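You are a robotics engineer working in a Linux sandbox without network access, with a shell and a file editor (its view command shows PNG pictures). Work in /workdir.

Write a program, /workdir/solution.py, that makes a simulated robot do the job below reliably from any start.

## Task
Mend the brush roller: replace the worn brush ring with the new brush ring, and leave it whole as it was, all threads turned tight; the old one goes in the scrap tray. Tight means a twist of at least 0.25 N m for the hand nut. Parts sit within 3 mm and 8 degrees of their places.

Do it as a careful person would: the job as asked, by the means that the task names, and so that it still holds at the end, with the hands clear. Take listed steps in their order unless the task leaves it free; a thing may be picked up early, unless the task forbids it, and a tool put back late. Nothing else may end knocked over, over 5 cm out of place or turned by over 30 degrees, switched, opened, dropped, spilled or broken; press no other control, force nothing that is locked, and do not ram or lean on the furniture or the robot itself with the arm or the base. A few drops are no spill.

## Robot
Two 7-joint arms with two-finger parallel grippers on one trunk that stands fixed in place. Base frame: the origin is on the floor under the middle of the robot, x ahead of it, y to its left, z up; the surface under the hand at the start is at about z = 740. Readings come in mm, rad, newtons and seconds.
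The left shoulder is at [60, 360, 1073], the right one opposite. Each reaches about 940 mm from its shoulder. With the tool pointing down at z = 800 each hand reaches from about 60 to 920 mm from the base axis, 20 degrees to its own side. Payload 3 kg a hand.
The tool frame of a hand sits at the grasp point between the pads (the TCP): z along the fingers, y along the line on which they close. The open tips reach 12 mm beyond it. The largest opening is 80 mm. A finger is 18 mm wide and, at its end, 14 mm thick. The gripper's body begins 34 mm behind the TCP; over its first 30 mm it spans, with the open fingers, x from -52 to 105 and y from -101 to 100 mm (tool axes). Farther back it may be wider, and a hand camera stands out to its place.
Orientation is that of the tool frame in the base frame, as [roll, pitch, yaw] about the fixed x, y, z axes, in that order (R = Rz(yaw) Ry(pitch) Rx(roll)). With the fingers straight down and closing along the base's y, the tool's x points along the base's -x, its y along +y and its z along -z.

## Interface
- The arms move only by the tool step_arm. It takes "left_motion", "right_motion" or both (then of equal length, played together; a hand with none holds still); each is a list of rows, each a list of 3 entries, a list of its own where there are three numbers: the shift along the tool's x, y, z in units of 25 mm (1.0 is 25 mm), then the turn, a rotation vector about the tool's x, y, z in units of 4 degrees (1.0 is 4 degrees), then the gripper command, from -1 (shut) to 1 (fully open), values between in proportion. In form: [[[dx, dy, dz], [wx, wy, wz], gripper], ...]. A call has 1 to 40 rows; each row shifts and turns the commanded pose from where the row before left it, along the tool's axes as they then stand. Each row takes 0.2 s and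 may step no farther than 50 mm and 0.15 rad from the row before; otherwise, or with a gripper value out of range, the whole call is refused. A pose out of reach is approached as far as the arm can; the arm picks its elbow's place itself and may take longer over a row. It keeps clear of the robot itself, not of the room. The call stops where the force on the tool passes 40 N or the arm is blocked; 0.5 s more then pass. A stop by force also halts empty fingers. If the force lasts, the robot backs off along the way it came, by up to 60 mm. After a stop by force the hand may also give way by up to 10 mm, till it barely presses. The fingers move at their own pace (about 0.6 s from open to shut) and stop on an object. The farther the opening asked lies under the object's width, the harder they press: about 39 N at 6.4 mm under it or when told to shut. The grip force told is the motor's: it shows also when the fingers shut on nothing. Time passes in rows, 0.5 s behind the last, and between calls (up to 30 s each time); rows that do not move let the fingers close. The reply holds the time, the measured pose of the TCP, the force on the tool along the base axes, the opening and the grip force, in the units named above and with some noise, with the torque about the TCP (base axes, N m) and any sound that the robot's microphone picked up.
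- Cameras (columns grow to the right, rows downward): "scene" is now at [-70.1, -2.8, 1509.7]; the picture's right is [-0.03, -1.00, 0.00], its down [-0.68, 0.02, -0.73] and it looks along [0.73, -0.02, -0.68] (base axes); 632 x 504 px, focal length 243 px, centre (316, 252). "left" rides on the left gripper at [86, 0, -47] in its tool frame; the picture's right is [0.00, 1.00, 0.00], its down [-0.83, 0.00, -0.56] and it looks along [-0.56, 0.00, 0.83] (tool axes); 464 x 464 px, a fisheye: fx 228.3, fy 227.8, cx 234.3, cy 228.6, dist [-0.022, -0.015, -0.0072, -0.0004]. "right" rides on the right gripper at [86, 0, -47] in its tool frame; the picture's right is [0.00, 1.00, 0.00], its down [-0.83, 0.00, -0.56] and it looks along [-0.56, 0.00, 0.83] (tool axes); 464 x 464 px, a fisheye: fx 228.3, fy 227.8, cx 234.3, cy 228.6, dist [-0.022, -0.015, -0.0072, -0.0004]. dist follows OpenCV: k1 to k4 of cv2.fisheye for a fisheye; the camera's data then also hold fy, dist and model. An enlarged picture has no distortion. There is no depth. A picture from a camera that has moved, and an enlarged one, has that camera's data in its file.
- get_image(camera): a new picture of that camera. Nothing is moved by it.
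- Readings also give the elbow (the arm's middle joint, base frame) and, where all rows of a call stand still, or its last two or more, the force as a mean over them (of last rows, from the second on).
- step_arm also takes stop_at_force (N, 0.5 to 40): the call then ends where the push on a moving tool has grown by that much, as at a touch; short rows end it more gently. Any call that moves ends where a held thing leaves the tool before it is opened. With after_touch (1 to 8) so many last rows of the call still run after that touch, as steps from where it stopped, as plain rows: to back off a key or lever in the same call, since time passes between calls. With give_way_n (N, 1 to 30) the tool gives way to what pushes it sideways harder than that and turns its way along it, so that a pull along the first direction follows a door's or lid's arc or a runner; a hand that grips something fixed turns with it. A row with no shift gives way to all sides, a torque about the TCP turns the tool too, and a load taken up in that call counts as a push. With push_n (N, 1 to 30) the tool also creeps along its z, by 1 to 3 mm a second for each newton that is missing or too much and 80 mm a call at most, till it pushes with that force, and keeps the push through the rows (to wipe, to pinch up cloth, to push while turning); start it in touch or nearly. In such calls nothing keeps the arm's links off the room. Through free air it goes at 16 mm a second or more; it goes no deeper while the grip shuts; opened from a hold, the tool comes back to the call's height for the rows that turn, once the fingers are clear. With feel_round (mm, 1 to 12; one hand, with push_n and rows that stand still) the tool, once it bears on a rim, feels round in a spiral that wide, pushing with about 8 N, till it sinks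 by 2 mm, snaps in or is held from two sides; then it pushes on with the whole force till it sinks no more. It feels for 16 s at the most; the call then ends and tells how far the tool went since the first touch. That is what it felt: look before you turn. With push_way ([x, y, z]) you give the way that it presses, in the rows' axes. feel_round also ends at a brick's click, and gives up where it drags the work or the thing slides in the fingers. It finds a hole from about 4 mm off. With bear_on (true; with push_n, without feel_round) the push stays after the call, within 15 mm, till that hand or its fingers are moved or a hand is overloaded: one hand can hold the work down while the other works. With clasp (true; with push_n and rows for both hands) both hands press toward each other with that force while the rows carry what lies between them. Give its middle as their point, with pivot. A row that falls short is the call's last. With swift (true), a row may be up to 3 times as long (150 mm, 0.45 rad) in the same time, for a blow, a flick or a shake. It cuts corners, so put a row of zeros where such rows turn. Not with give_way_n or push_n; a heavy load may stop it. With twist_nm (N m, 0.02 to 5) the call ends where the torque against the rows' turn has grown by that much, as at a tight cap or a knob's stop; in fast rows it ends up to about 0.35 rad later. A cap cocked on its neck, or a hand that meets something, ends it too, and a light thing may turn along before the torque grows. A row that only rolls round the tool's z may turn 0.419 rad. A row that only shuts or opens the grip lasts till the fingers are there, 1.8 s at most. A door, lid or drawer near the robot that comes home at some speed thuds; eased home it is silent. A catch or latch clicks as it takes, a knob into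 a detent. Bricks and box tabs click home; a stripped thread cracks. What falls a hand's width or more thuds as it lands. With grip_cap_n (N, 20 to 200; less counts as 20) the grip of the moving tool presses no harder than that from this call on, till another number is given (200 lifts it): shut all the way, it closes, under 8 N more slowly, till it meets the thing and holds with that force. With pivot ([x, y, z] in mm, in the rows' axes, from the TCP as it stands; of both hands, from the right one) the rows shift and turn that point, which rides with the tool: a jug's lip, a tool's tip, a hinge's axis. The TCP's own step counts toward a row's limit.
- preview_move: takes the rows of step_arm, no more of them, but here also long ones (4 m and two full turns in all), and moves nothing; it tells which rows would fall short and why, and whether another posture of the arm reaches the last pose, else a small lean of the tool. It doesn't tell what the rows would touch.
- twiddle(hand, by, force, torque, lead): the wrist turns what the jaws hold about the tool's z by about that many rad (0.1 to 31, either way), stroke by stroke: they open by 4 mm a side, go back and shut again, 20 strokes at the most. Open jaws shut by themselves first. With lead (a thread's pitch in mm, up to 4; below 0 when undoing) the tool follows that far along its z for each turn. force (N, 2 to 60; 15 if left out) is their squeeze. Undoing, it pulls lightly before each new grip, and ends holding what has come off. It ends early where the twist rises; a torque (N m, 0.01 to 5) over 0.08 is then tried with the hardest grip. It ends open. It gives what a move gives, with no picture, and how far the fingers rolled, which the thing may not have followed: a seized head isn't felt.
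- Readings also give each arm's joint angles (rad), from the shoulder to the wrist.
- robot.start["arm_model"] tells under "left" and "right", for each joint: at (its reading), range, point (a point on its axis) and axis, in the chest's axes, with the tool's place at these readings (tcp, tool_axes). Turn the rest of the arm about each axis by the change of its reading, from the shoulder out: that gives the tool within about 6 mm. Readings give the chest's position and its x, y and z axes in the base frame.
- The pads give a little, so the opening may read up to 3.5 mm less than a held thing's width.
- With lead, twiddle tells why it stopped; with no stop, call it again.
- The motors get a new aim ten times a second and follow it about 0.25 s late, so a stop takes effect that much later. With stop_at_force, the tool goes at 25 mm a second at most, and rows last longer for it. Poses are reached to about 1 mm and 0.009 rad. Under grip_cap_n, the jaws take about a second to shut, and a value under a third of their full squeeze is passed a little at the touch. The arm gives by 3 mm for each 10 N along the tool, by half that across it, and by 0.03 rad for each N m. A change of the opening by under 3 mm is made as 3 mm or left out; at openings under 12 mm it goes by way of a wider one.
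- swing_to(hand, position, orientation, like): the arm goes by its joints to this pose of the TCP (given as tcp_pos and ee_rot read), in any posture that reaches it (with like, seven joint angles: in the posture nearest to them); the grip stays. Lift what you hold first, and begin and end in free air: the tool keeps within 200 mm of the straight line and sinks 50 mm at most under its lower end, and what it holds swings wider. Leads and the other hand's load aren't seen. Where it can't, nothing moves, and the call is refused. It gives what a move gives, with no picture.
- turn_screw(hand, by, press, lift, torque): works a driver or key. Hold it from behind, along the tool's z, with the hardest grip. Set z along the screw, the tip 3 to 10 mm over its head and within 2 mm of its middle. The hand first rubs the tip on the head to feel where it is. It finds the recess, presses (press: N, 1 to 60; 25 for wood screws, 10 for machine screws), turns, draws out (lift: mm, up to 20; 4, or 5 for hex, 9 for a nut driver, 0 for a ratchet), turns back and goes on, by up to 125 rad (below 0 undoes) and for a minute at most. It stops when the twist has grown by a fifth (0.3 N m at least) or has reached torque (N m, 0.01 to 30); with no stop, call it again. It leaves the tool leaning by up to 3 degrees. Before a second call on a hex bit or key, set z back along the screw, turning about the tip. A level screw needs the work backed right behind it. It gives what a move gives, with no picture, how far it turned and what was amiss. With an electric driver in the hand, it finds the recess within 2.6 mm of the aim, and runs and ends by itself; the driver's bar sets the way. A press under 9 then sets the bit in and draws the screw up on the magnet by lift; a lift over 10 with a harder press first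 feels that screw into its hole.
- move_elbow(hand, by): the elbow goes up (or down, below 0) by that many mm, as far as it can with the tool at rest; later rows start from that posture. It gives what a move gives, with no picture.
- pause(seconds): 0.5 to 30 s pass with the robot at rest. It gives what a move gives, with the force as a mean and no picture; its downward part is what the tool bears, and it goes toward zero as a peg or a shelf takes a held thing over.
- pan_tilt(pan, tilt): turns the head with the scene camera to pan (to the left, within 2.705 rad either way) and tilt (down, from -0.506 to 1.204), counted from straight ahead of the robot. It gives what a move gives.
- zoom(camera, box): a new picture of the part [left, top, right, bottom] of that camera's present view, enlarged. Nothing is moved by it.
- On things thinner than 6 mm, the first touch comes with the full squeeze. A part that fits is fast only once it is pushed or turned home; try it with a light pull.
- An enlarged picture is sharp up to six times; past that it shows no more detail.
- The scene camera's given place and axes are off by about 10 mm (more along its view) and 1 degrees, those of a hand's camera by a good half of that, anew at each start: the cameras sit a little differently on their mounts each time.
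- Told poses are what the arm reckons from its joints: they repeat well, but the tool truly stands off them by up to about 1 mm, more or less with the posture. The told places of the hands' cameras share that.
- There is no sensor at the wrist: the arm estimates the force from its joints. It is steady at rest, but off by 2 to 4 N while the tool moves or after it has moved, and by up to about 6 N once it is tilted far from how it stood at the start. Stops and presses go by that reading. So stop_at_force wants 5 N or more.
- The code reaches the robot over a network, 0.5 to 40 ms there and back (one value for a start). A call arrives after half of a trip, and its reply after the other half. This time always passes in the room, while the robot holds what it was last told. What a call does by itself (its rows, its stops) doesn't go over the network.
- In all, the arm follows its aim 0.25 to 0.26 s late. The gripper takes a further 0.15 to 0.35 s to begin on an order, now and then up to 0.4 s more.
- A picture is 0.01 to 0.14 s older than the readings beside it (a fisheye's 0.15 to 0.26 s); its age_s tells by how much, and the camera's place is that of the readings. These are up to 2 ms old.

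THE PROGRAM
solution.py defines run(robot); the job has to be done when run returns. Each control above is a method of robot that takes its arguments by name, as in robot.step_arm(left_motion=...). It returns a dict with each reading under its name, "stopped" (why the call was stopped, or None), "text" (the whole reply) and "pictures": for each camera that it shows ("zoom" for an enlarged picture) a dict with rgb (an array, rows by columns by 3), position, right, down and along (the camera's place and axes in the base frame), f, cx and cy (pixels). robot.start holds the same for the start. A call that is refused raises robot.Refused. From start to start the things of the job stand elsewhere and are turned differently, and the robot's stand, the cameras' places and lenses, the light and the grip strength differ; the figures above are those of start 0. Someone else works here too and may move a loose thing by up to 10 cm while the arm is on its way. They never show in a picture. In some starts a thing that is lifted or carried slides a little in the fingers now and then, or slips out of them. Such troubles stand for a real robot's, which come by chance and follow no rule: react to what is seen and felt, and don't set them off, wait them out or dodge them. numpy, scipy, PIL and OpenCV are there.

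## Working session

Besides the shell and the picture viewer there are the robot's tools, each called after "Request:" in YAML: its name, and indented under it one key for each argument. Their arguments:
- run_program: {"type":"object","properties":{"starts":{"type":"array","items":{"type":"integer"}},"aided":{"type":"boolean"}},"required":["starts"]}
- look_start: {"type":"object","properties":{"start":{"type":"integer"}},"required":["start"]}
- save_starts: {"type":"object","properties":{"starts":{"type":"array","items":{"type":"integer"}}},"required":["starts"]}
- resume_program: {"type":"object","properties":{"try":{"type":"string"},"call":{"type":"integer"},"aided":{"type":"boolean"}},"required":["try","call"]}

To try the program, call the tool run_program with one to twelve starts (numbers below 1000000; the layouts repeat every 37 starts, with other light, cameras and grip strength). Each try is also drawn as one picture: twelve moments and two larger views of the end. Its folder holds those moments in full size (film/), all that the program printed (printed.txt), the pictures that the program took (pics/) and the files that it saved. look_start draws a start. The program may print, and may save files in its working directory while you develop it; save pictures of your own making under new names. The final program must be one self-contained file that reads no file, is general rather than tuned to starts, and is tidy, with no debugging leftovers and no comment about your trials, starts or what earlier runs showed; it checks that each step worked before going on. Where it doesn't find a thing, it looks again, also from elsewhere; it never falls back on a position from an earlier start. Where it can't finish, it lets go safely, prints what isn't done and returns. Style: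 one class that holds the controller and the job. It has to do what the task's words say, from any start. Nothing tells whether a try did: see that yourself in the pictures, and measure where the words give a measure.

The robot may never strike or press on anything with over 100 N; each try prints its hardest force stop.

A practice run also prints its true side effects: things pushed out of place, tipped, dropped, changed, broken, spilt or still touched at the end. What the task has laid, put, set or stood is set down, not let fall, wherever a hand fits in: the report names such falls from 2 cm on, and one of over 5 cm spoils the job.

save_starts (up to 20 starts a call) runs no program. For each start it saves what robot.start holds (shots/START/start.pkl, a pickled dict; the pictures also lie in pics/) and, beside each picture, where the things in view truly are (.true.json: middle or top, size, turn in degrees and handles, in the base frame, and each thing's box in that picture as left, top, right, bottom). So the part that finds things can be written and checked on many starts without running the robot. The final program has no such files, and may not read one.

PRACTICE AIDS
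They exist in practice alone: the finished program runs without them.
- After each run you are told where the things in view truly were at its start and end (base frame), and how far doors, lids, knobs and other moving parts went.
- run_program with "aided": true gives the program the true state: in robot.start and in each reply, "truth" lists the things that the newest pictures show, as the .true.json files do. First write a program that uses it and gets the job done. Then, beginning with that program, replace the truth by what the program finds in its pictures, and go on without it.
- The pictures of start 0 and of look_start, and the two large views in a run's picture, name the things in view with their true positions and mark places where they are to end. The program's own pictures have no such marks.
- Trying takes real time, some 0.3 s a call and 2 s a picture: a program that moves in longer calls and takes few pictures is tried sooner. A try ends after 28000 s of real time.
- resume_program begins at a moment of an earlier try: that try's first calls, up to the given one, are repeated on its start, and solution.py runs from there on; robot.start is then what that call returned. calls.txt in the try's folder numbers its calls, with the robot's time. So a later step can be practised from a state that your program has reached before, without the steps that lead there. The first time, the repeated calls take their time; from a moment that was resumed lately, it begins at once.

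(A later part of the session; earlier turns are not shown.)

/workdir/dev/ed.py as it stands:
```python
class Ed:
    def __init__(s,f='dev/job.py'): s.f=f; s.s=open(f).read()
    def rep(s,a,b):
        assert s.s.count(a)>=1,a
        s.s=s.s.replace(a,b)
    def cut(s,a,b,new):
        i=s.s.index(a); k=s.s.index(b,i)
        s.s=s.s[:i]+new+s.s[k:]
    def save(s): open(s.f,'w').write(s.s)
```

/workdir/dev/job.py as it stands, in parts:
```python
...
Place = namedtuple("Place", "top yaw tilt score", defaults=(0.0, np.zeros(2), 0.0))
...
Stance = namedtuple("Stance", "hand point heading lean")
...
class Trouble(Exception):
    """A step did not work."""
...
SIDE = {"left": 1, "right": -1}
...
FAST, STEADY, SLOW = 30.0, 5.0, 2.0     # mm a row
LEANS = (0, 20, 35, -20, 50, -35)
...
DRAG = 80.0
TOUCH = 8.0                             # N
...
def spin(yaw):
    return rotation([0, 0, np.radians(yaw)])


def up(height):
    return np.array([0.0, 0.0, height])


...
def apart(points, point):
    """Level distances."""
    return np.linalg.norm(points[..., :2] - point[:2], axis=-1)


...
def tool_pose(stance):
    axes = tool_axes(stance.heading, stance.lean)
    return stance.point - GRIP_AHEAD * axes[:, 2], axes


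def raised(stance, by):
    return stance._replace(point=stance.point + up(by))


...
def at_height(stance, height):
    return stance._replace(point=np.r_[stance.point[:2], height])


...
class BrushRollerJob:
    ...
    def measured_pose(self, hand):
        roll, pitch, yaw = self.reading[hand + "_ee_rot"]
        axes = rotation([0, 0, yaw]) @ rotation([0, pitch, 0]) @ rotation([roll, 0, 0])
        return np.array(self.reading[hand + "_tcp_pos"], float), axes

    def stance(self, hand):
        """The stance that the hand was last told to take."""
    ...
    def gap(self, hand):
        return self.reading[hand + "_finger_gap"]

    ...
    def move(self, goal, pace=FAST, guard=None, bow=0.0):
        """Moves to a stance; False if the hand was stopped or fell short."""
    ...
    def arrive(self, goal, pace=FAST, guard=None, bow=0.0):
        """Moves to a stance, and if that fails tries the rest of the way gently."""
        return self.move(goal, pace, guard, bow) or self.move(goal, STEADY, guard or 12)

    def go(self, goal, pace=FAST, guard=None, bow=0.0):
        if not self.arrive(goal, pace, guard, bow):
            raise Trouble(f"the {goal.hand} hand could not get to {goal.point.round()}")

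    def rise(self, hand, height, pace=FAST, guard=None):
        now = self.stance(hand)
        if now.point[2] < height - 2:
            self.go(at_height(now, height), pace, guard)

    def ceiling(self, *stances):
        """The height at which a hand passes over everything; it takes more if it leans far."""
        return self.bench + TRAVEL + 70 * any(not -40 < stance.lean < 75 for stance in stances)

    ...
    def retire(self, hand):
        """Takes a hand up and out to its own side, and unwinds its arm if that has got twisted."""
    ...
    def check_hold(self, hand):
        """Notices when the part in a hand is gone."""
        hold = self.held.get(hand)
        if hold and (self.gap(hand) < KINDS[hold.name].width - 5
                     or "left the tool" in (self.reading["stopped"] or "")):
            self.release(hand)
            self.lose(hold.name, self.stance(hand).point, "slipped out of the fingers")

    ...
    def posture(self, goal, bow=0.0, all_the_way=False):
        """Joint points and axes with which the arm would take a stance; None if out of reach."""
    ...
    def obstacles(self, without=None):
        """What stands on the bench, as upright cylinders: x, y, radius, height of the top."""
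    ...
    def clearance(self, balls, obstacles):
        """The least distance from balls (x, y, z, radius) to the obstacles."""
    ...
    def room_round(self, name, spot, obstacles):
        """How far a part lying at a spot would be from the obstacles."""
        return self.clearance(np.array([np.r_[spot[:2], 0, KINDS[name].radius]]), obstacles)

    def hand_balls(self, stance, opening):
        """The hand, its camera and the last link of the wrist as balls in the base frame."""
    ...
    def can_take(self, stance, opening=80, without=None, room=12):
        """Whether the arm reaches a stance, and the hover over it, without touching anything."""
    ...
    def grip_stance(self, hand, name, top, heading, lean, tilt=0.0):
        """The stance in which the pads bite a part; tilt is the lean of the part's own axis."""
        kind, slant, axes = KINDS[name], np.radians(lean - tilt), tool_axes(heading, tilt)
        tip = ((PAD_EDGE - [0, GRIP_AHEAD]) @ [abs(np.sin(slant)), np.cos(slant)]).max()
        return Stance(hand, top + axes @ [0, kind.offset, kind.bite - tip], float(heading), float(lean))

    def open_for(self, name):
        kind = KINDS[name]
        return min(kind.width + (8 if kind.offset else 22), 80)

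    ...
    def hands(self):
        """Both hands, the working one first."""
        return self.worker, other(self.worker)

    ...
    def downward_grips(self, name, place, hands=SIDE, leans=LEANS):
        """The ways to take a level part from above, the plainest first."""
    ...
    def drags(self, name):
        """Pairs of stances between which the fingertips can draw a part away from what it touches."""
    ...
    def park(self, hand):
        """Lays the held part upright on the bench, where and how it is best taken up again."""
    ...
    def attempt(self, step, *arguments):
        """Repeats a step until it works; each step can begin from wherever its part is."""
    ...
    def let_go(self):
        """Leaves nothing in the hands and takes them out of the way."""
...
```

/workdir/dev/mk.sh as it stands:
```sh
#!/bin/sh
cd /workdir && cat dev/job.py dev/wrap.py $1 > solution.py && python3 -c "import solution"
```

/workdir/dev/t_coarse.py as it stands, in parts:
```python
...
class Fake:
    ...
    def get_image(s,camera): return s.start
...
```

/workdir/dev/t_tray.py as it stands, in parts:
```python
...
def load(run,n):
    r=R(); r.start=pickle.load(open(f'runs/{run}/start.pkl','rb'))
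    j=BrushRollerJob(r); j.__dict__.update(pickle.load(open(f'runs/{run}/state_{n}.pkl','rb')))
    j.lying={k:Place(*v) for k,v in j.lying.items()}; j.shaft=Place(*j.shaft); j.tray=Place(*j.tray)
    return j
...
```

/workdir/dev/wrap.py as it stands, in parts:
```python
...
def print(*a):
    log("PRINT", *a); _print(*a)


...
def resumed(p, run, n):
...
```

```bash
cd /workdir && cut -c1-250 runs/068_start108/log.txt | tail -45; for s in 109 116 117; do echo == $s; grep -B9 -A3 "grasp TROUBLE the worn" runs/068_start$s/log.txt | cut -c1-220; done
```

```text
[45 t=290] candidates left hand nut [ 653.4  276.7 1002.4]
      -> [] cpu 1.1
[47 t=294] candidates left hand nut [ 833.4   96.7 1002.4]
      -> [array([851.4, -18.3, 762.6]), array([849.4,  -9.3, 762.6]), array([851.4, -17.3, 751.1])] cpu 1.0
[48 t=294] examine hand nut [851.4 -18.3 762.6]
[50 t=311] sight right hand nut [851.4 -18.3 762.6] 30 xyzwt
      -> [857.3 -27.4 770. ] yaw -14.7 tilt [-10.9  13.7] score 0.50 ERR [ 5.3 -8.4  7.5] yawerr 2.3 truetilt 180 cpu 0.2 share 0.24
[51 t=311] sight right upturned hand nut [851.4 -18.3 762.6] 30 xyzwt
      -> [852.8 -26.4 752.2] yaw -17.1 tilt [ 2.1 -0.5] score 0.86 ERR [  0.8  -7.4 -10.3] yawerr -0.1 truetilt 180 cpu 0.2 share 1.00
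      -> True cpu 0.8
      truth: [('hand nut', [852.0, -19.0, 751.0], 180)]
      truth: [('hand nut', [852.0, -19.0, 751.0], 180)]
[52 t=311] turn_over upturned hand nut hand nut
[53 t=320] pick_up upturned hand nut
[53 t=320] drag_clear upturned hand nut
      drag_clear TROUBLE the upturned hand nut is out of reach
      pick_up TROUBLE the upturned hand nut is out of reach
      turn_over TROUBLE the upturned hand nut is out of reach
PRINT trying again: the upturned hand nut is out of reach
[53 t=320] turn_over upturned hand nut hand nut
[53 t=320] pick_up upturned hand nut
[53 t=320] drag_clear upturned hand nut
      drag_clear TROUBLE the upturned hand nut is out of reach
      pick_up TROUBLE the upturned hand nut is out of reach
      turn_over TROUBLE the upturned hand nut is out of reach
PRINT trying again: the upturned hand nut is out of reach
[53 t=320] turn_over upturned hand nut hand nut
[53 t=320] pick_up upturned hand nut
[53 t=320] drag_clear upturned hand nut
      drag_clear TROUBLE the upturned hand nut is out of reach
      pick_up TROUBLE the upturned hand nut is out of reach
      turn_over TROUBLE the upturned hand nut is out of reach
PRINT trying again: the upturned hand nut is out of reach
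[53 t=320] turn_over upturned hand nut hand nut
[53 t=320] pick_up upturned hand nut
[53 t=320] drag_clear upturned hand nut
PRINT ution.py", line 1097, in drag_clear
    raise Trouble(f"the {name} is out of reach")
          ~~~~~~~^^^^^^^^^^^^^^^^^^^^^^^^^^^^^^^
  File "solution.py", line 1620, in _count
    if _seen[text] > (1 if "nut is not seen in its place" in text else 9 if "slipped" in text else 3): raise KeyboardInterrupt(text)
                                                                                                       ^^^^^^^^^^^^^^^^^^^^^^^^^^^^^
KeyboardInterrupt: the upturned hand nut is out of reach

PRINT END 53 calls, clock 320.3 cpu 27
== 109
[185 t=549] fit_mount right [547.9  39.7 762.7]
      -> (array([546.8,  39.2, 762.9]), array([0.2, 0.2, 0.4, 0.2, 0.2, 0.1, 0.3, 0.1, 0.2, 0.2]))
      -> [546.8  39.2 762.9] mount [ 0.   4.8 -0.9  0.2 -0.2  0.8] true (array([548. ,  40. , 762.5]), -91.0, 0)
[188 t=562] sight right worn ring [ 488.1 -220.5  771.7]
      -> [ 487.3 -222.   771.7] yaw 0.1 tilt [0. 0.] score 0.88 ERR [-0.7 -2.  -0.3] yawerr -0.9 truetilt 0 cpu 0.4 share 1.00
[189 t=562] grasp worn ring right 180.14789372215853 0
[197 t=576] check_neighbours [ 487.3 -222.   771.7]
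[200 t=589] sight left end disc [508.  -79.9 755.7]
      -> [510.2 -78.1 755.7] yaw 0.0 tilt [0. 0.] score 0.87 ERR [ 3.2  1.9 -0.3] yawerr 0.0 truetilt 0 cpu 0.1 share 1.00
      grasp TROUBLE the worn ring was missed by the jaws
      pick_up TROUBLE the worn ring was missed by the jaws
      scrap TROUBLE the worn ring was missed by the jaws
PRINT trying again: the worn ring was missed by the jaws
== 116
      -> [ 455.7 -200.1  771.7] yaw -0.3 tilt [0. 0.] score 0.77 ERR [-1.3 -0.1 -0.3] yawerr -0.3 truetilt 0 cpu 0.4 share 1.00
[160 t=493] grasp worn ring right 179.6819758335959 0
[167 t=505] check_neighbours [ 455.7 -200.1  771.7]
[169 t=511] sight right hand nut [396.5 -20.5 762.7]
      -> [394.5 -21.2 762.7] yaw -3.6 tilt [0. 0.] score 0.95 ERR [-2.5 -1.2  0.2] yawerr 0.4 truetilt 0 cpu 0.1 share 1.00
[170 t=511] sight right sprocket [ 415.2 -100.   759.7]
      -> [ 414.2 -100.6  759.7] yaw 0.7 tilt [0. 0.] score 0.92 ERR [-1.8 -0.6 -0.3] yawerr -0.3 truetilt 0 cpu 0.2 share 1.00
[171 t=511] sight right spacer [ 354.9 -160.   751.7]
      -> [ 353.7 -160.9  751.7] yaw 0.0 tilt [0. 0.] score 0.90 ERR [-2.3 -0.9 -0.3] yawerr 0.0 truetilt 0 cpu 0.1 share 1.00
      grasp TROUBLE the worn ring was missed by the jaws
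      pick_up TROUBLE the worn ring was missed by the jaws
      scrap TROUBLE the worn ring was missed by the jaws
PRINT trying again: the worn ring was missed by the jaws
== 117
      -> [ 529.1 -201.8  772.1] yaw 0.0 tilt [0. 0.] score 0.86 ERR [ 1.1 -0.8  0.1] yawerr 0.0 truetilt 0 cpu 0.4 share 1.00
[215 t=596] grasp worn ring right 180.02423472350415 0
[223 t=610] check_neighbours [ 529.1 -201.8  772.1]
[226 t=624] sight left hand nut [445.5  40.6 763.1]
      -> [444.5  41.7 763.1] yaw -15.2 tilt [0. 0.] score 0.76 ERR [-1.5  1.7  0.6] yawerr -0.2 truetilt 0 cpu 0.2 share 1.00
[227 t=624] sight left end disc [488.2 -78.9 756.1]
      -> [487.  -78.4 756.1] yaw 0.0 tilt [0. 0.] score 0.52 ERR [-1.   1.6  0.1] yawerr 0.0 truetilt 0 cpu 0.1 share 1.00
[228 t=624] sight left spacer [387.2 -40.4 752.1]
      -> [385.5 -38.8 752.1] yaw 0.0 tilt [0. 0.] score 0.85 ERR [-1.5  2.2  0.1] yawerr 0.0 truetilt 0 cpu 0.1 share 1.00
      grasp TROUBLE the worn ring was missed by the jaws
      pick_up TROUBLE the worn ring was missed by the jaws
      scrap TROUBLE the worn ring was missed by the jaws
PRINT trying again: the worn ring was missed by the jaws
```

```bash
cd /workdir && sed -n "/put_on end disc/,\$p" runs/068_start110/log.txt | cut -c1-330 | head -90
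```

```text
[298 t=767] put_on end disc
[298 t=767] inspect end disc right 90.0 50
[300 t=773] sight right end disc [436.5 140.4 754.9]
      -> [436.1 140.8 754.9] yaw 0.0 tilt [0. 0.] score 0.85 ERR [-0.9  0.8 -1.1] yawerr 0.0 truetilt 0 cpu 0.2 share 1.00
[301 t=773] grasp end disc right 90.0 50
      gap [63.2, 37.7]
[308 t=785] slide_on end disc
[308 t=785] line_up end disc
[310 t=791] sight right end disc [ 596.3   -8.9 1000.1] 10 xyzwt
      -> [ 596.    -9.2 1000.1] yaw 0.0 tilt [ 0.1 -0.4] score 0.61 ERR [-0.   1.8 -0.9] yawerr 0.0 truetilt 0 cpu 0.2 share 1.00
   [314 t=798] step_arm stopped: stopped in row 3 (right hand): the force on the tool changed by as much as was asked; the commanded pose now lies on the row's line, as far along as the tool got
[315 t=801] line_up end disc
[317 t=803] sight right end disc [ 596.3   -8.9 1000.1] 10 xyzwt
      -> [ 595.4   -9.2 1000.4] yaw 0.0 tilt [ 0.3 -0.5] score 0.61 ERR [-0.6  1.8 -0.6] yawerr 0.0 truetilt 0 cpu 0.2 share 1.00
   [320 t=809] step_arm stopped: stopped in row 22 (right hand): the force on the tool changed by as much as was asked; the commanded pose now lies on the row's line, as far along as the tool got
      slide_on TROUBLE the end disc does not go down the shaft
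      put_on TROUBLE the end disc does not go down the shaft
PRINT trying again: the end disc does not go down the shaft
[321 t=812] park right
[321 t=812] set_down [436.2 140.  754.9] right 90.0 50.0
   [326 t=823] step_arm stopped: stopped in row 8 (right hand): the force on the tool changed by as much as was asked; the commanded pose now lies on the row's line, as far along as the tool got
[328 t=826] inspect end disc right 90.0 50.0
[331 t=831] sight right end disc [436.2 140.  754.9]
      -> [435.  139.9 754.9] yaw 0.0 tilt [0. 0.] score 0.83 ERR [-1.   1.9 -1.1] yawerr 0.0 truetilt 0 cpu 0.1 share 1.00
[332 t=831] put_on end disc
[332 t=831] inspect end disc right 90.0 50
[335 t=836] sight right end disc [435.  139.9 754.9]
      -> [435.3 139.9 754.9] yaw 0.0 tilt [0. 0.] score 0.84 ERR [-0.7  1.9 -1.1] yawerr 0.0 truetilt 0 cpu 0.1 share 1.00
[336 t=836] grasp end disc right 90.0 50
      gap [63.2, 37.7]
[342 t=847] slide_on end disc
[342 t=847] line_up end disc
   SHORT Stance(hand='right', point=array([ 596.3,   -8.9, 1000.9]), heading=90.0, lean=50) (30.0, None, 0.9) {} at [ 451.6 -112.2  999.6] 89.0 50.3 joints [-1.004, 0.974, 1.562, 2.135, 2.836, -0.578, -1.009] ['clock: 855.1', 'left_tcp_pos: [399.3, 519.7, 1141.0]']
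   SHORT Stance(hand='right', point=array([ 596.3,   -8.9, 1000.9]), heading=90.0, lean=50) (5.0, 12) {} at [ 450.7 -112.9  999.1] 88.9 50.3 joints [-1.009, 0.974, 1.562, 2.14, 2.836, -0.576, -1.011] ['clock: 856.6', 'left_tcp_pos: [399.3, 519.7, 1141.0]']
   SHORT Stance(hand='right', point=array([ 596.3,   -8.9, 1000.9]), heading=90.0, lean=50) (30.0, None, 0.9) {} at [ 448.2 -121.6  998.9] 88.5 50.3 joints [-1.042, 0.976, 1.574, 2.159, 2.834, -0.576, -1.012] ['clock: 857.7', 'left_tcp_pos: [399.2, 519.7, 1141.0]']
   SHORT Stance(hand='right', point=array([ 596.3,   -8.9, 1000.9]), heading=90.0, lean=50) (5.0, 12) {} at [ 461.7 -111.3  999.1] 88.1 50.3 joints [-0.99, 0.974, 1.552, 2.112, 2.822, -0.571, -0.997] ['clock: 859.2', 'left_tcp_pos: [399.2, 519.7, 1141.0]']
      line_up TROUBLE the right hand could not get to [ 596.   -9. 1001.]
      slide_on TROUBLE the right hand could not get to [ 596.   -9. 1001.]
      put_on TROUBLE the right hand could not get to [ 596.   -9. 1001.]
PRINT trying again: the right hand could not get to [ 596.   -9. 1001.]
[348 t=859] park right
[348 t=859] set_down [396.2 140.  754.9] right 90.0 50.0
   SHORT Stance(hand='right', point=array([ 396.2,  140. , 1000.9]), heading=90.0, lean=50.0) (30.0, None, 0.9) {} at [429.3 -31.8 999. ] 88.1 50.2 joints [-0.824, 0.967, 1.632, 2.166, 2.552, -0.469, -0.564] ['clock: 863.9', 'left_tcp_pos: [399.1, 519.9, 1141.0]']
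   [354 t=879] step_arm stopped: stopped in row 8 (right hand): the force on the tool changed by as much as was asked; the commanded pose now lies on the row's line, as far along as the tool got
[356 t=882] inspect end disc right 90.0 50.0
[358 t=884] sight right end disc [396.2 140.  754.9]
      -> [395.3 139.5 754.9] yaw 0.0 tilt [0. 0.] score 0.84 ERR [-1.7  1.5 -1.1] yawerr 0.0 truetilt 0 cpu 0.1 share 1.00
[359 t=884] put_on end disc
[359 t=884] inspect end disc right 90.0 50
[360 t=885] sight right end disc [395.3 139.5 754.9]
      -> [395.5 139.6 754.9] yaw 0.0 tilt [0. 0.] score 0.83 ERR [-1.5  1.6 -1.1] yawerr 0.0 truetilt 0 cpu 0.1 share 1.00
[361 t=885] grasp end disc right 90.0 50
      gap [63.2, 37.7]
[366 t=894] slide_on end disc
[366 t=894] line_up end disc
   SHORT Stance(hand='right', point=array([ 596.3,   -8.9, 1000.9]), heading=90.0, lean=50) (30.0, None, 0.9) {} at [ 453.9 -108.3  999.7] 89.1 50.0 joints [-0.988, 0.97, 1.562, 2.124, 2.82, -0.578, -0.991] ['clock: 901.7', 'left_tcp_pos: [399.2, 519.7, 1141.0]']
   SHORT Stance(hand='right', point=array([ 596.3,   -8.9, 1000.9]), heading=90.0, lean=50) (5.0, 12) {} at [ 453.9 -108.3  999.7] 89.1 50.0 joints [-0.988, 0.97, 1.562, 2.124, 2.82, -0.578, -0.991] ['clock: 902.4', 'left_tcp_pos: [399.2, 519.7, 1141.0]']
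   SHORT Stance(hand='right', point=array([ 596.3,   -8.9, 1000.9]), heading=90.0, lean=50) (30.0, None, 0.9) {} at [ 451.9 -113.1 1000.2] 88.5 49.9 joints [-1.007, 0.97, 1.567, 2.136, 2.824, -0.578, -0.988] ['clock: 903.3', 'left_tcp_pos: [399.3, 519.6, 1141.0]']
   SHORT Stance(hand='right', point=array([ 596.3,   -8.9, 1000.9]), heading=90.0, lean=50) (5.0, 12) {} at [ 465.5 -102.7 1000. ] 88.2 49.9 joints [-0.951, 0.956, 1.529, 2.082, 2.847, -0.574, -1.007] ['clock: 904.9', 'left_tcp_pos: [399.2, 519.7, 1141.1]']
      line_up TROUBLE the right hand could not get to [ 596.   -9. 1001.]
      slide_on TROUBLE the right hand could not get to [ 596.   -9. 1001.]
      put_on TROUBLE the right hand could not get to [ 596.   -9. 1001.]
PRINT trying again: the right hand could not get to [ 596.   -9. 1001.]
[372 t=905] park right
[372 t=905] set_down [396.2 140.  754.9] right 90.0 50.0
   SHORT Stance(hand='right', point=array([ 396.2,  140. , 1000.9]), heading=90.0, lean=50.0) (30.0, None, 0.9) {} at [426.9 -34.4 998.4] 88.1 49.9 joints [-0.834, 0.96, 1.634, 2.175, 2.562, -0.466, -0.572] ['clock: 909.7', 'left_tcp_pos: [399.1, 520.0, 1141.0]']
   [378 t=925] step_arm stopped: stopped in row 9 (right hand): the force on the tool changed by as much as was asked; the commanded pose now lies on the row's line, as far along as the tool got
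[380 t=928] inspect end disc right 90.0 50.0
[382 t=930] sight right end disc [396.2 140.  754.9]
      -> [395.6 141.4 754.9] yaw 0.0 tilt [0. 0.] score 0.84 ERR [-1.4  1.4 -1.1] yawerr 0.0 truetilt 0 cpu 0.1 share 1.00
[383 t=930] put_on end disc
[383 t=930] inspect end disc right 90.0 50
[384 t=931] sight right end disc [395.6 141.4 754.9]
      -> [395.6 141.1 754.9] yaw 0.0 tilt [0. 0.] score 0.83 ERR [-1.4  1.1 -1.1] yawerr 0.0 truetilt 0 cpu 0.1 share 1.00
[385 t=931] grasp end disc right 90.0 50
      gap [63.2, 37.6]
[390 t=939] slide_on end disc
[390 t=939] line_up end disc
   SHORT Stance(hand='right', point=array([ 596.3,   -8.9, 1000.9]), heading=90.0, lean=50) (30.0, None, 0.9) {} at [ 453.2 -107.8 1000.6] 89.1 49.9 joints [-0.99, 0.956, 1.557, 2.126, 2.843, -0.574, -1.011] ['clock: 947.2', 'left_tcp_pos: [399.2, 519.8, 1141.0]']
   SHORT Stance(hand='right', point=array([ 596.3,   -8.9, 1000.9]), heading=90.0, lean=50) (5.0, 12) {} at [ 453.2 -107.8 1000.6] 89.0 49.9 joints [-0.99, 0.956, 1.557, 2.126, 2.843, -0.574, -1.011] ['clock: 948.0', 'left_tcp_pos: [399.2, 519.7, 1141.0]']
   SHORT Stance(hand='right', point=array([ 596.3,   -8.9, 1000.9]), heading=90.0, lean=50) (30.0, None, 0.9) {} at [ 451.3 -113.3  999.9] 88.6 49.8 joints [-1.009, 0.958, 1.56, 2.138, 2.845, -0.574, -1.007] ['clock: 948.9', 'left_tcp_pos: [399.3, 519.6, 1141.0]']
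   SHORT Stance(hand='right', point=array([ 596.3,   -8.9, 1000.9]), heading=90.0, lean=50) (5.0, 12) {} at [ 465.7 -102.7 1000.2] 88.0 49.9 joints [-0.955, 0.958, 1.536, 2.087, 2.833, -0.571, -0.991] ['clock: 950.5', 'left_tcp_pos: [399.1, 519.7, 1141.1]']
      line_up TROUBLE the right hand could not get to [ 596.   -9. 1001.]
      slide_on TROUBLE the right hand could not get to [ 596.   -9. 1001.]
      put_on TROUBLE the right hand could not get to [ 596.   -9. 1001.]
PRINT trying again: the right hand could not get to [ 596.   -9. 1001.]
[396 t=950] park right
[396 t=950] set_down [396.2 140.  754.9] right 90.0 50.0
   SHORT Stance(hand='right', point=array([ 396.2,  140. , 1000.9]), heading=90.0, lean=50.0) (30.0, None, 0.9) {} at [ 430.9  -28.3 1000.1] 88.1 50.3 joints [-0.812, 0.956, 1.62, 2.15, 2.578, -0.466, -0.586] ['clock: 955.0', 'left_tcp_pos: [399.2, 519.8, 1141.0]']
   [402 t=970] step_arm stopped: stopped in row 9 (right hand): the force on the tool changed by as much as was asked; the commanded pose now lies on the row's line, as far along as the tool got
```

```bash
cd /workdir && for s in 109 116 117; do echo == $s; grep -A14 "PRINT trying again: the worn ring was missed" runs/068_start$s/log.txt | cut -c1-200 | grep -E "truth|candidates"; done; grep -l "missed by the jaws" runs/06[26]_*/log.txt | wc -l
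cat > solution.py <<'EOF'
import numpy as np
def run(robot):
    r = robot.start
    print(r["right_tcp_pos"], r["right_ee_rot"], r["right_joint angles"], r["right_ft_force"], r["right_finger_gap"])
    c, s = np.cos(np.radians(50)), np.sin(np.radians(50))
    def down(d):
        return [[-s * d / 25, 0, c * d / 25], [0, 0, 0], -1]
    for i in range(16):
        r = robot.step_arm(right_motion=[down(2), down(0), down(0)])
        print(r["right_tcp_pos"], r["right_ee_rot"], r["right_ft_force"], r["right_moment"], r["stopped"], r["right_joint angles"])
        if r["stopped"] or r["right_ft_force"][2] > 25: break
    robot.get_image(camera="right")
EOF
```

```text
== 109
[204 t=594] candidates left worn ring [ 487.3 -222.   771.7]
      truth: [('worn brush ring', [437.0, -274.0, 756.0], 0)]
      truth: [('worn brush ring', [437.0, -274.0, 756.0], 0)]
== 116
[174 t=514] candidates right worn ring [ 455.7 -200.1  771.7]
      truth: [('worn brush ring', [424.0, -255.0, 756.0], 0)]
      truth: [('worn brush ring', [424.0, -255.0, 756.0], 0)]
== 117
[232 t=628] candidates left worn ring [ 529.1 -201.8  772.1]
      truth: [('worn brush ring', [464.0, -196.0, 756.0], 0)]
      truth: [('worn brush ring', [464.0, -196.0, 756.0], 0)]
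6
```

Request:
resume_program:
  try: "runs/068_start110"
  call: 313
  aided: true

```text
start 110: the program ran to its end; ended at 814 s after 16 calls; force stops 0; side effects: end disc is still touched; picture: runs/069_start110/film.png
truly, at the start (base frame, mm): brush ring middle [597.0, -10.0, 790.0], turned -90.0 degrees; brush ring middle [648.0, 233.0, 756.0], turned 156.0 degrees; brush ring middle [597.0, -10.0, 878.0], turned -90.0 degrees; end disc middle [597.0, -10.0, 902.0], turned -90.0 degrees; sprocket middle [597.0, -10.0, 920.0], turned -90.0 degrees; hand nut middle [597.0, -10.0, 941.0], turned -90.0 degrees; worn brush ring middle [597.0, -10.0, 834.0], turned -90.0 degrees; scrap tray top [693.0, -286.0, 744.0], turned -119.0 degrees; electric cross screwdriver middle [716.0, 560.0, 899.0], turned -90.0 degrees; soft finger middle [616.0, 458.0, 797.0], turned -90.0 degrees
truly, at the end (base frame, mm): brush ring middle [597.0, -10.0, 790.0], turned -90.0 degrees; brush ring middle [597.0, -10.0, 834.0], turned 151.0 degrees; brush ring middle [597.0, -10.0, 878.0], turned -88.0 degrees; end disc middle [597.0, -11.0, 902.0], turned -90.0 degrees; sprocket middle [397.0, -81.0, 750.0], turned -90.0 degrees; hand nut middle [397.0, 0.0, 751.0], turned 75.0 degrees; worn brush ring middle [693.0, -285.0, 760.0], turned -90.0 degrees; scrap tray top [693.0, -286.0, 744.0], turned -119.0 degrees; leaflet middle [923.0, 1.0, 873.0], turned -87.0 degrees; scrap tray middle [693.0, -286.0, 757.0], turned -119.0 degrees; air elbow middle [521.0, 530.0, 764.0], turned -90.0 degrees; air elbow middle [521.0, 482.0, 764.0], turned -90.0 degrees; electric cross screwdriver middle [716.0, 560.0, 899.0], turned -90.0 degrees; soft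 finger middle [616.0, 516.0, 797.0], turned -90.0 degrees; soft finger middle [616.0, 574.0, 797.0], turned -90.0 degrees; cover screw middle [527.0, 580.0, 758.0], turned -90.0 degrees
truly, parts that move: way bar (green end pushed in: it drives in; red: o slides from -5 (shut) to 5 (open) mm: 5 at the start, 5 to 5 on the way, 5 at the end
[596.8, -12.1, 931.4] [-3.138, -0.873, 1.567] [-0.335, 0.553, 0.864, 2.07, 0.906, 0.499, 1.175] [2.4, 0.6, -1.9] 37.7
[596.8, -12.2, 928.8] [-3.136, -0.873, 1.567] [1.1, 1.1, -2.1] [0.07, -0.06, -0.16] None [-0.333, 0.559, 0.862, 2.07, 0.906, 0.496, 1.171]
[596.8, -12.2, 927.0] [-3.136, -0.873, 1.565] [3.0, 2.1, -2.9] [0.13, 0.12, -0.02] None [-0.332, 0.564, 0.86, 2.068, 0.906, 0.492, 1.169]
[596.6, -12.2, 924.9] [-3.136, -0.873, 1.567] [2.6, 0.5, -2.1] [0.4, -0.04, -0.04] None [-0.33, 0.567, 0.86, 2.068, 0.906, 0.49, 1.166]
[596.9, -12.0, 923.0] [-3.136, -0.873, 1.567] [1.9, 0.3, -3.4] [0.46, -0.11, -0.03] None [-0.328, 0.572, 0.859, 2.068, 0.906, 0.487, 1.162]
[596.8, -12.2, 921.2] [-3.138, -0.873, 1.567] [1.2, 2.5, -2.9] [0.26, -0.02, -0.08] None [-0.326, 0.576, 0.857, 2.066, 0.906, 0.485, 1.159]
[596.8, -11.9, 919.2] [-3.138, -0.873, 1.569] [3.0, 2.4, -0.9] [0.18, 0.04, 0.14] None [-0.326, 0.581, 0.857, 2.066, 0.906, 0.482, 1.154]
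[596.5, -12.1, 917.5] [-3.138, -0.873, 1.567] [2.1, 2.1, -0.7] [0.02, -0.01, 0.08] None [-0.325, 0.586, 0.855, 2.066, 0.906, 0.478, 1.152]
[596.7, -12.1, 915.0] [-3.137, -0.873, 1.567] [2.4, 2.4, -1.8] [0.04, 0.03, 0.08] None [-0.323, 0.592, 0.853, 2.065, 0.908, 0.475, 1.148]
[596.7, -12.0, 913.1] [-3.137, -0.873, 1.567] [3.4, 0.4, -1.0] [0.05, 0.05, 0.1] None [-0.321, 0.595, 0.852, 2.065, 0.908, 0.473, 1.145]
[596.7, -12.1, 912.6] [-3.141, -0.873, 1.571] [2.1, 1.7, 2.1] [0.0, -0.06, 0.05] None [-0.321, 0.597, 0.853, 2.065, 0.909, 0.468, 1.141]
[596.7, -12.1, 912.6] [3.14, -0.873, 1.572] [0.9, 1.2, 8.7] [-0.02, -0.04, 0.05] None [-0.321, 0.597, 0.853, 2.065, 0.909, 0.468, 1.14]
[596.9, -12.0, 912.5] [-3.141, -0.873, 1.571] [-0.5, -1.1, 14.0] [-0.03, 0.03, 0.06] None [-0.319, 0.599, 0.852, 2.063, 0.908, 0.469, 1.141]
[597.0, -12.0, 912.5] [3.14, -0.874, 1.573] [-1.5, -1.4, 19.0] [0.02, 0.08, 0.05] None [-0.321, 0.6, 0.852, 2.063, 0.908, 0.469, 1.14]
[596.9, -12.1, 911.9] [-3.141, -0.874, 1.573] [-1.8, -1.3, 22.2] [-0.08, 0.07, 0.03] None [-0.321, 0.602, 0.852, 2.061, 0.909, 0.469, 1.138]
[597.0, -12.1, 911.7] [-3.14, -0.876, 1.571] [-2.7, -1.8, 27.1] [-0.07, 0.16, 0.0] None [-0.321, 0.602, 0.852, 2.061, 0.909, 0.471, 1.138]
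```

```bash
cd /workdir && cat dev/t_tray.py | head -40; ls runs/068_start108 runs/068_start108/pics | tail -30; head -40 runs/068_start108/log.txt | cut -c1-220
```

```text
import sys, pickle, numpy as np
sys.path.insert(0,'dev')
from job import *
np.set_printoptions(precision=0, suppress=True)
class R: pass
def load(run,n):
    r=R(); r.start=pickle.load(open(f'runs/{run}/start.pkl','rb'))
    j=BrushRollerJob(r); j.__dict__.update(pickle.load(open(f'runs/{run}/state_{n}.pkl','rb')))
    j.lying={k:Place(*v) for k,v in j.lying.items()}; j.shaft=Place(*j.shaft); j.tray=Place(*j.tray)
    return j
if __name__=="__main__":
  for run,n,tray in (("053_start45",144,Place(np.array([851.1,-93.5,745.1]),120)),("053_start39",153,Place(np.array([651.9,-267.3,743.3]),126))):
    j=load(run,n); print(run,'tray',j.tray, j.shaft.top)
    j.tray=tray
    c=j.clutter[apart(j.clutter,tray.top)<260]; print('clutter near',len(c)); print(np.column_stack([c[:,:2]-tray.top[:2],c[:,3]-740])[:60].T)
    for lean in LEANS:
        row=[]
        for heading in range(75,401,15):
            s=j.grip_stance('right','worn ring',tray.top+up(32),heading,lean)
            ob=j.obstacles('worn ring'); cl=j.clearance(j.hand_balls(s,63),ob)
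            row.append(f"{cl:3.0f}"+("*" if j.can_take(s,63,'worn ring',6) else "r" if j.posture(s) is None else "h" if j.posture(at_height(s,1002)) is None else " "))
        print(lean,' '.join(row))
016_zoom.json
016_zoom.png
020_zoom.json
020_zoom.png
023_zoom.json
023_zoom.png
026_zoom.json
026_zoom.png
028_zoom.json
028_zoom.png
030_zoom.json
030_zoom.png
033_zoom.json
033_zoom.png
034_zoom.json
034_zoom.png
051_zoom.json
051_zoom.png
054_zoom.json
054_zoom.png
056_zoom.json
056_zoom.png
058_zoom.json
058_zoom.png
060_zoom.json
060_zoom.png
064_zoom.json
064_zoom.png
065_zoom.json
065_zoom.png
[0 t=0] get_bearings
[0 t=0] survey
[7 t=19] sight left hand nut [792.  84. 953.] 80
      -> [795.3  92.6 953. ] yaw 3.3 tilt [0. 0.] score 0.55 ERR [-1.7  2.6  0.5] yawerr 3.3 truetilt 0 cpu 0.4 share 1.00
[9 t=19] calibrate left hand nut [795.3  92.6 953. ]
[9 t=19] look_round left [795.3  92.6 953. ] 46
      -> 6 views
[24 t=50] fit_mount left [795.3  92.6 953. ]
      -> (array([796.9,  90.6, 952.6]), array([0.2, 0.4, 0.2, 0.7, 0.1, 0.3]))
[24 t=50] fit_mount left [795.3  92.6 953. ]
      -> (array([796.9,  90.6, 952.6]), array([0.2, 0.4, 0.2, 0.7, 0.1, 0.3]))
      -> [796.9  90.6 952.6] mount [-0.8 -6.2 -4.1 -0.7 -0.3 -0.4] true (array([797. ,  90. , 952.5]), -90.0, 0)
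STATE 24 take_off ('hand nut',)
[24 t=50] take_off hand nut
[24 t=50] find_on_shaft hand nut
[25 t=63] sight left hand nut [796.9  90.6 952.6] 6 xyzw
      -> [797.5  90.7 951.8] yaw -0.5 tilt [0. 0.] score 0.79 ERR [ 0.5  0.7 -0.7] yawerr -0.5 truetilt 0 cpu 0.2 share 1.00
      truth: [('hand nut', [797.0, 90.0, 941.0], 0)]
[26 t=63] sight left hand nut [797.5  90.7 952.6]
      -> [796.4  90.6 952.6] yaw -0.7 tilt [0. 0.] score 0.75 ERR [-0.6  0.6  0.1] yawerr -0.7 truetilt 0 cpu 0.2 share 1.00
[27 t=63] unscrew
   [32 t=265] twiddle stopped: it has come off its thread and is still held
[33 t=266] park left
[34 t=267] set_down [596.9 100.  762.6] left -180.0 0.0
   SLIP at [653.4, 96.7, 1006.4] [399.9, -520.0, 1144.4] 15.0 80.0
   [36 t=271] step_arm stopped: stopped in row 13 (left hand): the held thing left the tool; the commanded pose is now the measured one
   [36] heard: thud
      set_down TROUBLE the hand nut slipped out of the fingers
      park TROUBLE the hand nut slipped out of the fingers
      take_off TROUBLE the hand nut slipped out of the fingers
PRINT trying again: the hand nut slipped out of the fingers
[38 t=275] search hand nut [ 653.4   96.7 1002.4]
[39 t=278] candidates left hand nut [ 653.4   96.7 1002.4]
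      -> [] cpu 1.2
[41 t=281] candidates left hand nut [ 473.4   96.7 1002.4]
      -> [] cpu 1.1
[43 t=286] candidates left hand nut [ 653.4  -83.3 1002.4]
      -> [] cpu 1.1
[45 t=290] candidates left hand nut [ 653.4  276.7 1002.4]
      -> [] cpu 1.1
```

View /workdir/runs/068_start108/film.png

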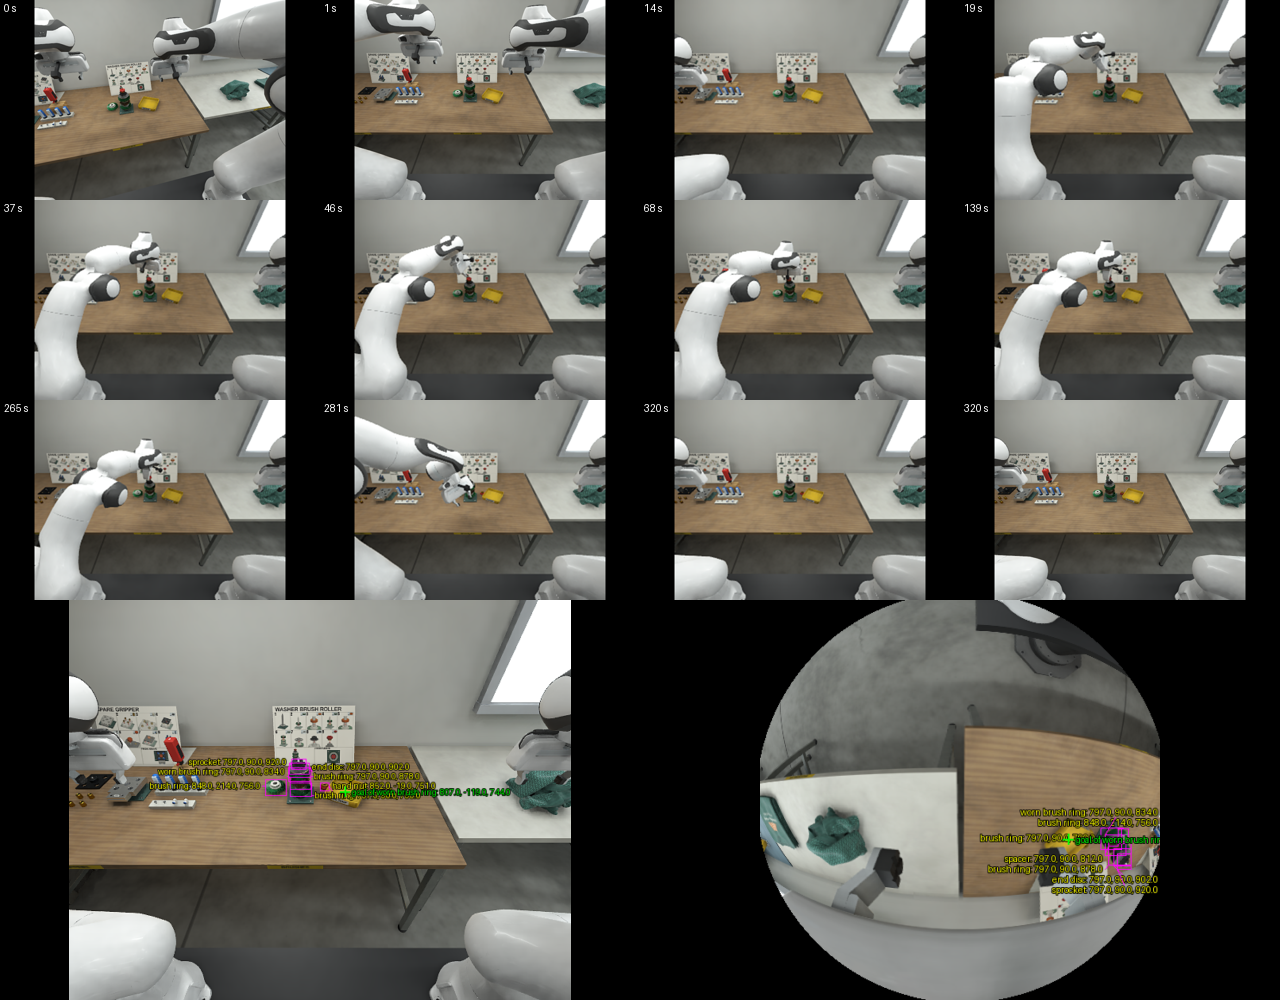

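```bash
cd /workdir && cat > dev/t_108.py <<'EOF'
import sys; sys.path.insert(0,'dev')
from t_tray import *
j=load("068_start108",24)
print(j.tray, j.shaft.top, j.lying)
# both hands at rest
for hand in SIDE:
    s=SIDE[hand]
    st=Stance(hand,np.array([400.,520*s,j.bench+400]),-180.*s,0.)
    j.aim[hand]=tool_pose(st); j.reading[hand+"_joint angles"]=j.rest_posture[hand]
j.stack=190
name="upturned hand nut"; top=np.array([852.8,-26.4,762.6]); j.lying[name]=Place(top,-17)
c=j.clutter[apart(j.clutter,top)<200]; print('clutter near',len(c)); print(np.column_stack([c[:,:2]-top[:2],c[:,3]-740])[:60].T)
ob=j.obstacles(name)
print("room", j.room_round(name,top,ob))
for hand in SIDE:
  print(hand, "     ", ' '.join(f"{h:4d}" for h in range(75,401,15)))
  for lean in LEANS:
    row=[]
    for heading in range(75,401,15):
        s=j.grip_stance(hand,name,top,-heading*SIDE[hand],lean)
        cl=j.clearance(j.hand_balls(s,j.open_for(name)),ob)
        row.append(f"{cl:3.0f}"+("*" if j.can_take(s,j.open_for(name),name,2) else "r" if j.posture(s) is None else "h" if j.posture(at_height(s,1002)) is None else " "))
    print(f"{lean:4d}      ",' '.join(row))
print(list(j.drags(name))[:2])
EOF
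python3 dev/t_108.py
```

```text
Place(top=array([ 817., -117.,  744.]), yaw=66, tilt=array([0., 0.]), score=1.1887925863265991) [797.  91. 950.] {'new ring': Place(top=array([841., 219., 772.]), yaw=0.0, tilt=array([0., 0.]), score=0.0)}
clutter near 20
[[ 168.  168.  168.  168.  168.  168.  168.  168.  168.  168.  168.  184.
   184.  184.  184.  184.  184.  184.  184.  184.]
 [-102.  -86.  -70.  -54.  -38.  -22.   -6.   10.   26.   42.   58.  -70.
   -54.  -38.  -22.   -6.   10.   26.   42.   58.]
 [ 255.  255.  255.  255.  255.  255.  255.  255.  255.  255.  255.  255.
   255.  255.  255.  255.  255.  255.  255.  255.]]
room -11.800429114482238
left         75   90  105  120  135  150  165  180  195  210  225  240  255  270  285  300  315  330  345  360  375  390
   0       -10r -11r  -6r  -3r -10r -11r -11r  -6r  -6r  -4r  -7r -11r -10r -11r  -6r  -3r -10r -11r -11r  -6r  -6r  -4r
  20       -17r -11r  -5r  -2r -10r -11r -11r  -5r  -6r  -4r  -7r -11r -10r -11r  -6r  -3r -11r -11r -11r  -6r  -6r  -5r
  35       -48r -33r -11r  -2r  -9r -14r -30r -35r -31r -16r  -7r -11r -10r -11r  -7r  -4r -11r -11r -11r  -6r  -6  -20 
 -20       -10r -11r  -6r  -3r -11r -11r -11r  -6r  -6r  -5r -14r -19r -17r -11r  -5r  -2r -10r -11r -11r  -5r  -6r  -4r
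  50       -48r -40r  -9r  -1r  -9r -20r -48r -48r -48r -48r -22r -11r -10r -11r  -7r  -4r -11r -11r -10r  -6   -6  -22 
 -35       -10r -11r  -7r  -4r -11r -11r -11r  -6r  -6  -20  -41  -48r -48r -33r -11r  -2r  -9r -14r -30r -35r -31r -16r
right         75   90  105  120  135  150  165  180  195  210  225  240  255  270  285  300  315  330  345  360  375  390
   0        -6r -11r -10r -11r  -7r  -4r  -6r  -6r -11r -11r -10r  -3r  -6r -11r -10r -11r  -7r  -4r  -6r  -6r -11r -11r
  20        -6r -11r -10r -11r  -7r  -4r  -6r  -5r -11r -11r -10r  -2r  -5r -11r -17r -19r -14r  -5r  -6r  -6r -11r -11r
  35        -7r -11r -10r -11r  -7r -16r -31r -35r -30r -14r  -9r  -2r -11r -33r -48r -48r -41r -20r  -6   -6  -11  -11 
 -20        -5r -11r -17r -19r -14r  -5r  -6r  -6r -11r -11r -11r  -3r  -6r -11r -10r -11r  -7r  -4r  -6r  -5r -11r -11r
  50        -7  -11r -10r -11r -22r -48r -48r -48r -48r -20r  -9r  -1r  -9r -40r -48r -48r -48r -22r  -6   -6  -10  -11 
 -35       -11r -33r -48r -48r -41r -20r  -6   -6  -11  -11  -11   -4   -7r -11r -10r -11r  -7r -16r -31r -35r -30r -14r
[]
```

View /workdir/runs/068_start108/pics/064_zoom.png

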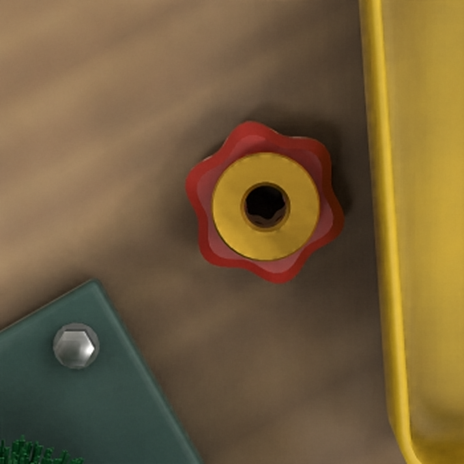

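```bash
cd /workdir && cat >> dev/t_108.py <<'EOF'
import time
for angle in range(0,360,15):
    t0=time.time()
    way=DRAG*spin(angle)[:,0]
    rooms=[j.room_round(name, top+s*way, ob) for s in (0.3,0.6,1)]
    g=next(j.downward_grips(name, Place(top+way,-17)),None)
    d=None
    for lean,hand,heading in product(LEANS,j.hands(),range(90,391,45)):
        ends=[Stance(hand, top+shift+up(8), -heading*SIDE[hand], lean) for shift in (0,way)]
        if all(j.can_take(e,0,name,-10) for e in ends): d=(lean,hand,heading); break
    print(angle, np.round(rooms), j.bare[np.argmin(apart(j.bare, top + way)), 2], g, d, round(time.time()-t0,1))
EOF
python3 dev/t_108.py | tail -24
```

```text
0 [-3.  7. 21.] 39.15039825439453 None None 3.1
15 [ 3. 18. 38.] 55.13799285888672 None None 3.0
30 [ 8. 27. 53.] 40.750396728515625 None None 2.8
45 [10. 32. 38.] 23.175199508666992 None None 2.7
60 [12. 20. 17.] 21.575199127197266 None None 2.8
75 [12.  8. -4.] 0.0 None None 2.7
90 [ 10.  -1. -22.] 0.0 None None 2.1
105 [  6.  -7. -22.] 0.0 None None 2.0
120 [  2.  -8. -22.] 0.0 None None 2.0
135 [ -3.  -4. -22.] 0.0 None (50, 'left', 360) 1.7
150 [ -8.  -7. -12.] 12.0 ('right', 268.0, -35) (35, 'right', 360) 1.4
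165 [-13. -19. -20.] 8.0 ('right', 283.0, -20) None 1.7
180 [-19. -22. -22.] 0.0 ('right', 223.0, 0) None 1.4
195 [-22. -17. -19.] 0.0 ('right', 238.0, 0) (35, 'right', 360) 1.0
210 [-22.  -8.  -5.] 0.0 None (35, 'right', 360) 1.4
225 [-22.  -3.  12.] 0.0 ('right', 163.0, 0) (35, 'right', 360) 1.1
240 [-21.   1.  32.] 0.0 ('right', 103.0, 20) (35, 'right', 360) 1.4
255 [-22.  -0.  32.] 0.0 ('right', 343.0, 20) (35, 'right', 360) 1.2
270 [-22.  -4.  17.] 0.0 ('right', 343.0, 20) (35, 'right', 360) 1.7
285 [-22.  -9.  -1.] 0.0 None (35, 'right', 360) 1.8
300 [-22. -19. -13.] 0.0 None (35, 'right', 360) 1.9
315 [-21. -22. -20.] 0.0 None None 2.5
330 [-15. -16. -21.] 0.0 None None 2.7
345 [-9. -4.  0.] 22.399999618530273 None None 2.9
```

```bash
cd /workdir && cp dev/job.py dev/job_v11.py && python3 - <<'EOF'
import sys
sys.path.insert(0,'dev')
from ed import Ed
e=Ed()
e.rep('''        if not self.arrive(goal, pace, guard, bow):
            raise Trouble(f"the {goal.hand} hand could not get to {goal.point.round()}")
''','''        if not self.arrive(goal, pace, guard, bow):
            self.stuck.add(goal.hand)
            raise Trouble(f"the {goal.hand} hand could not get to {goal.point.round()}")

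    def sink(self, goal, pace):
        """Lowers a hand to a stance, past mere jolts; False once something bears it up."""
        height = np.inf
        while not self.move(goal, pace, TOUCH):
            height, before = self.stance(goal.hand).point[2], height
            if height > before - 1.5:
                return False
        return True
''')
e.rep('''        self.rest_posture = {}
''','''        self.stuck = set()
        self.rest_posture = {}
''')
e.cut('''        if np.linalg.norm(self.stance(hand).point - rest.point) > 20:''','''    def check_hold(self, hand):''','''        there = np.linalg.norm(self.stance(hand).point - rest.point) < 20
        if not there:
            self.rise(hand, self.ceiling(self.stance(hand)))
            there = self.arrive(rest, bow=0.3)
        joints = self.reading[hand + "_joint angles"]
        plain = self.rest_posture.setdefault(hand, joints)
        if not there or np.abs(np.subtract(joints, plain)).max() > 1:
            self.rise(hand, rest.point[2])
            with suppress(self.robot.Refused):
                self.reading = self.robot.swing_to(hand=hand, position=tool_pose(rest)[0].tolist(),
                                                   orientation=[np.pi, 0.0, np.pi], like=plain)
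                self.aim[hand] = self.measured_pose(hand)
            self.go(rest)

''')
e.rep('''        for hand in list(self.held):
            self.park(hand)
        for _ in range(12):''','''        for hand in list(self.held):
            self.park(hand)
        while self.stuck:
            self.retire(self.stuck.pop())
        for _ in range(12):''')
e.rep('''            if self.move(entered, SLOW, TOUCH) and self.move(raised(goal, 8), STEADY, TOUCH):''','''            if self.sink(entered, SLOW) and self.sink(raised(goal, 8), STEADY):''')
e.rep('''        ways = sorted(ways, key=merit, reverse=True)[:6]
        for way, lean, hand, heading in product(ways, LEANS[:4], self.hands(), range(90, 391, 45)):
            ends = [Stance(hand, top + shift + up(8), -heading * SIDE[hand], lean) for shift in (0, way)]
            if all(self.can_take(end, 0, name, 2) for end in ends):
                yield ends
''','''        ways = sorted(ways, key=merit, reverse=True)
        for room, choice in ((2, ways[:6]), (-10, ways)):
            for way, lean, hand, heading in product(choice, LEANS[:4], self.hands(), range(90, 391, 45)):
                start = Stance(hand, top + up(8), -heading * SIDE[hand], lean)
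                ends = start, start._replace(point=start.point + way)
                if all(self.can_take(end, 0, name, room) for end in ends):
                    yield ends
''')
e.save()
EOF
sed -n '/def retire/,/def check_hold/p' dev/job.py
cat > dev/x110.py <<'EOF'


def experiment(p):
    now = p.start
    j = resumed(p, "068_start110", 298)
    j.reading = now
    j.aim = {h: j.measured_pose(h) for h in SIDE}
    for h in SIDE: j.opening[h] = j.gap(h)
    j.lying["end disc"] = Place(np.array([395.3, 139.5, 754.9]))
    j.attempt(j.put_on, "end disc")
    j.attempt(j.put_on, "sprocket")
    j.let_go()
EOF
sh dev/mk.sh dev/x110.py
```

```text
    def retire(self, hand):
        """Takes a hand up and out to its own side, and unwinds its arm if that has got twisted."""
        side = SIDE[hand]
        rest = Stance(hand, np.array([400.0, 520 * side, self.bench + 400]), -180.0 * side, 0.0)
        there = np.linalg.norm(self.stance(hand).point - rest.point) < 20
        if not there:
            self.rise(hand, self.ceiling(self.stance(hand)))
            there = self.arrive(rest, bow=0.3)
        joints = self.reading[hand + "_joint angles"]
        plain = self.rest_posture.setdefault(hand, joints)
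        if not there or np.abs(np.subtract(joints, plain)).max() > 1:
            self.rise(hand, rest.point[2])
            with suppress(self.robot.Refused):
                self.reading = self.robot.swing_to(hand=hand, position=tool_pose(rest)[0].tolist(),
                                                   orientation=[np.pi, 0.0, np.pi], like=plain)
                self.aim[hand] = self.measured_pose(hand)
            self.go(rest)

    def check_hold(self, hand):
```

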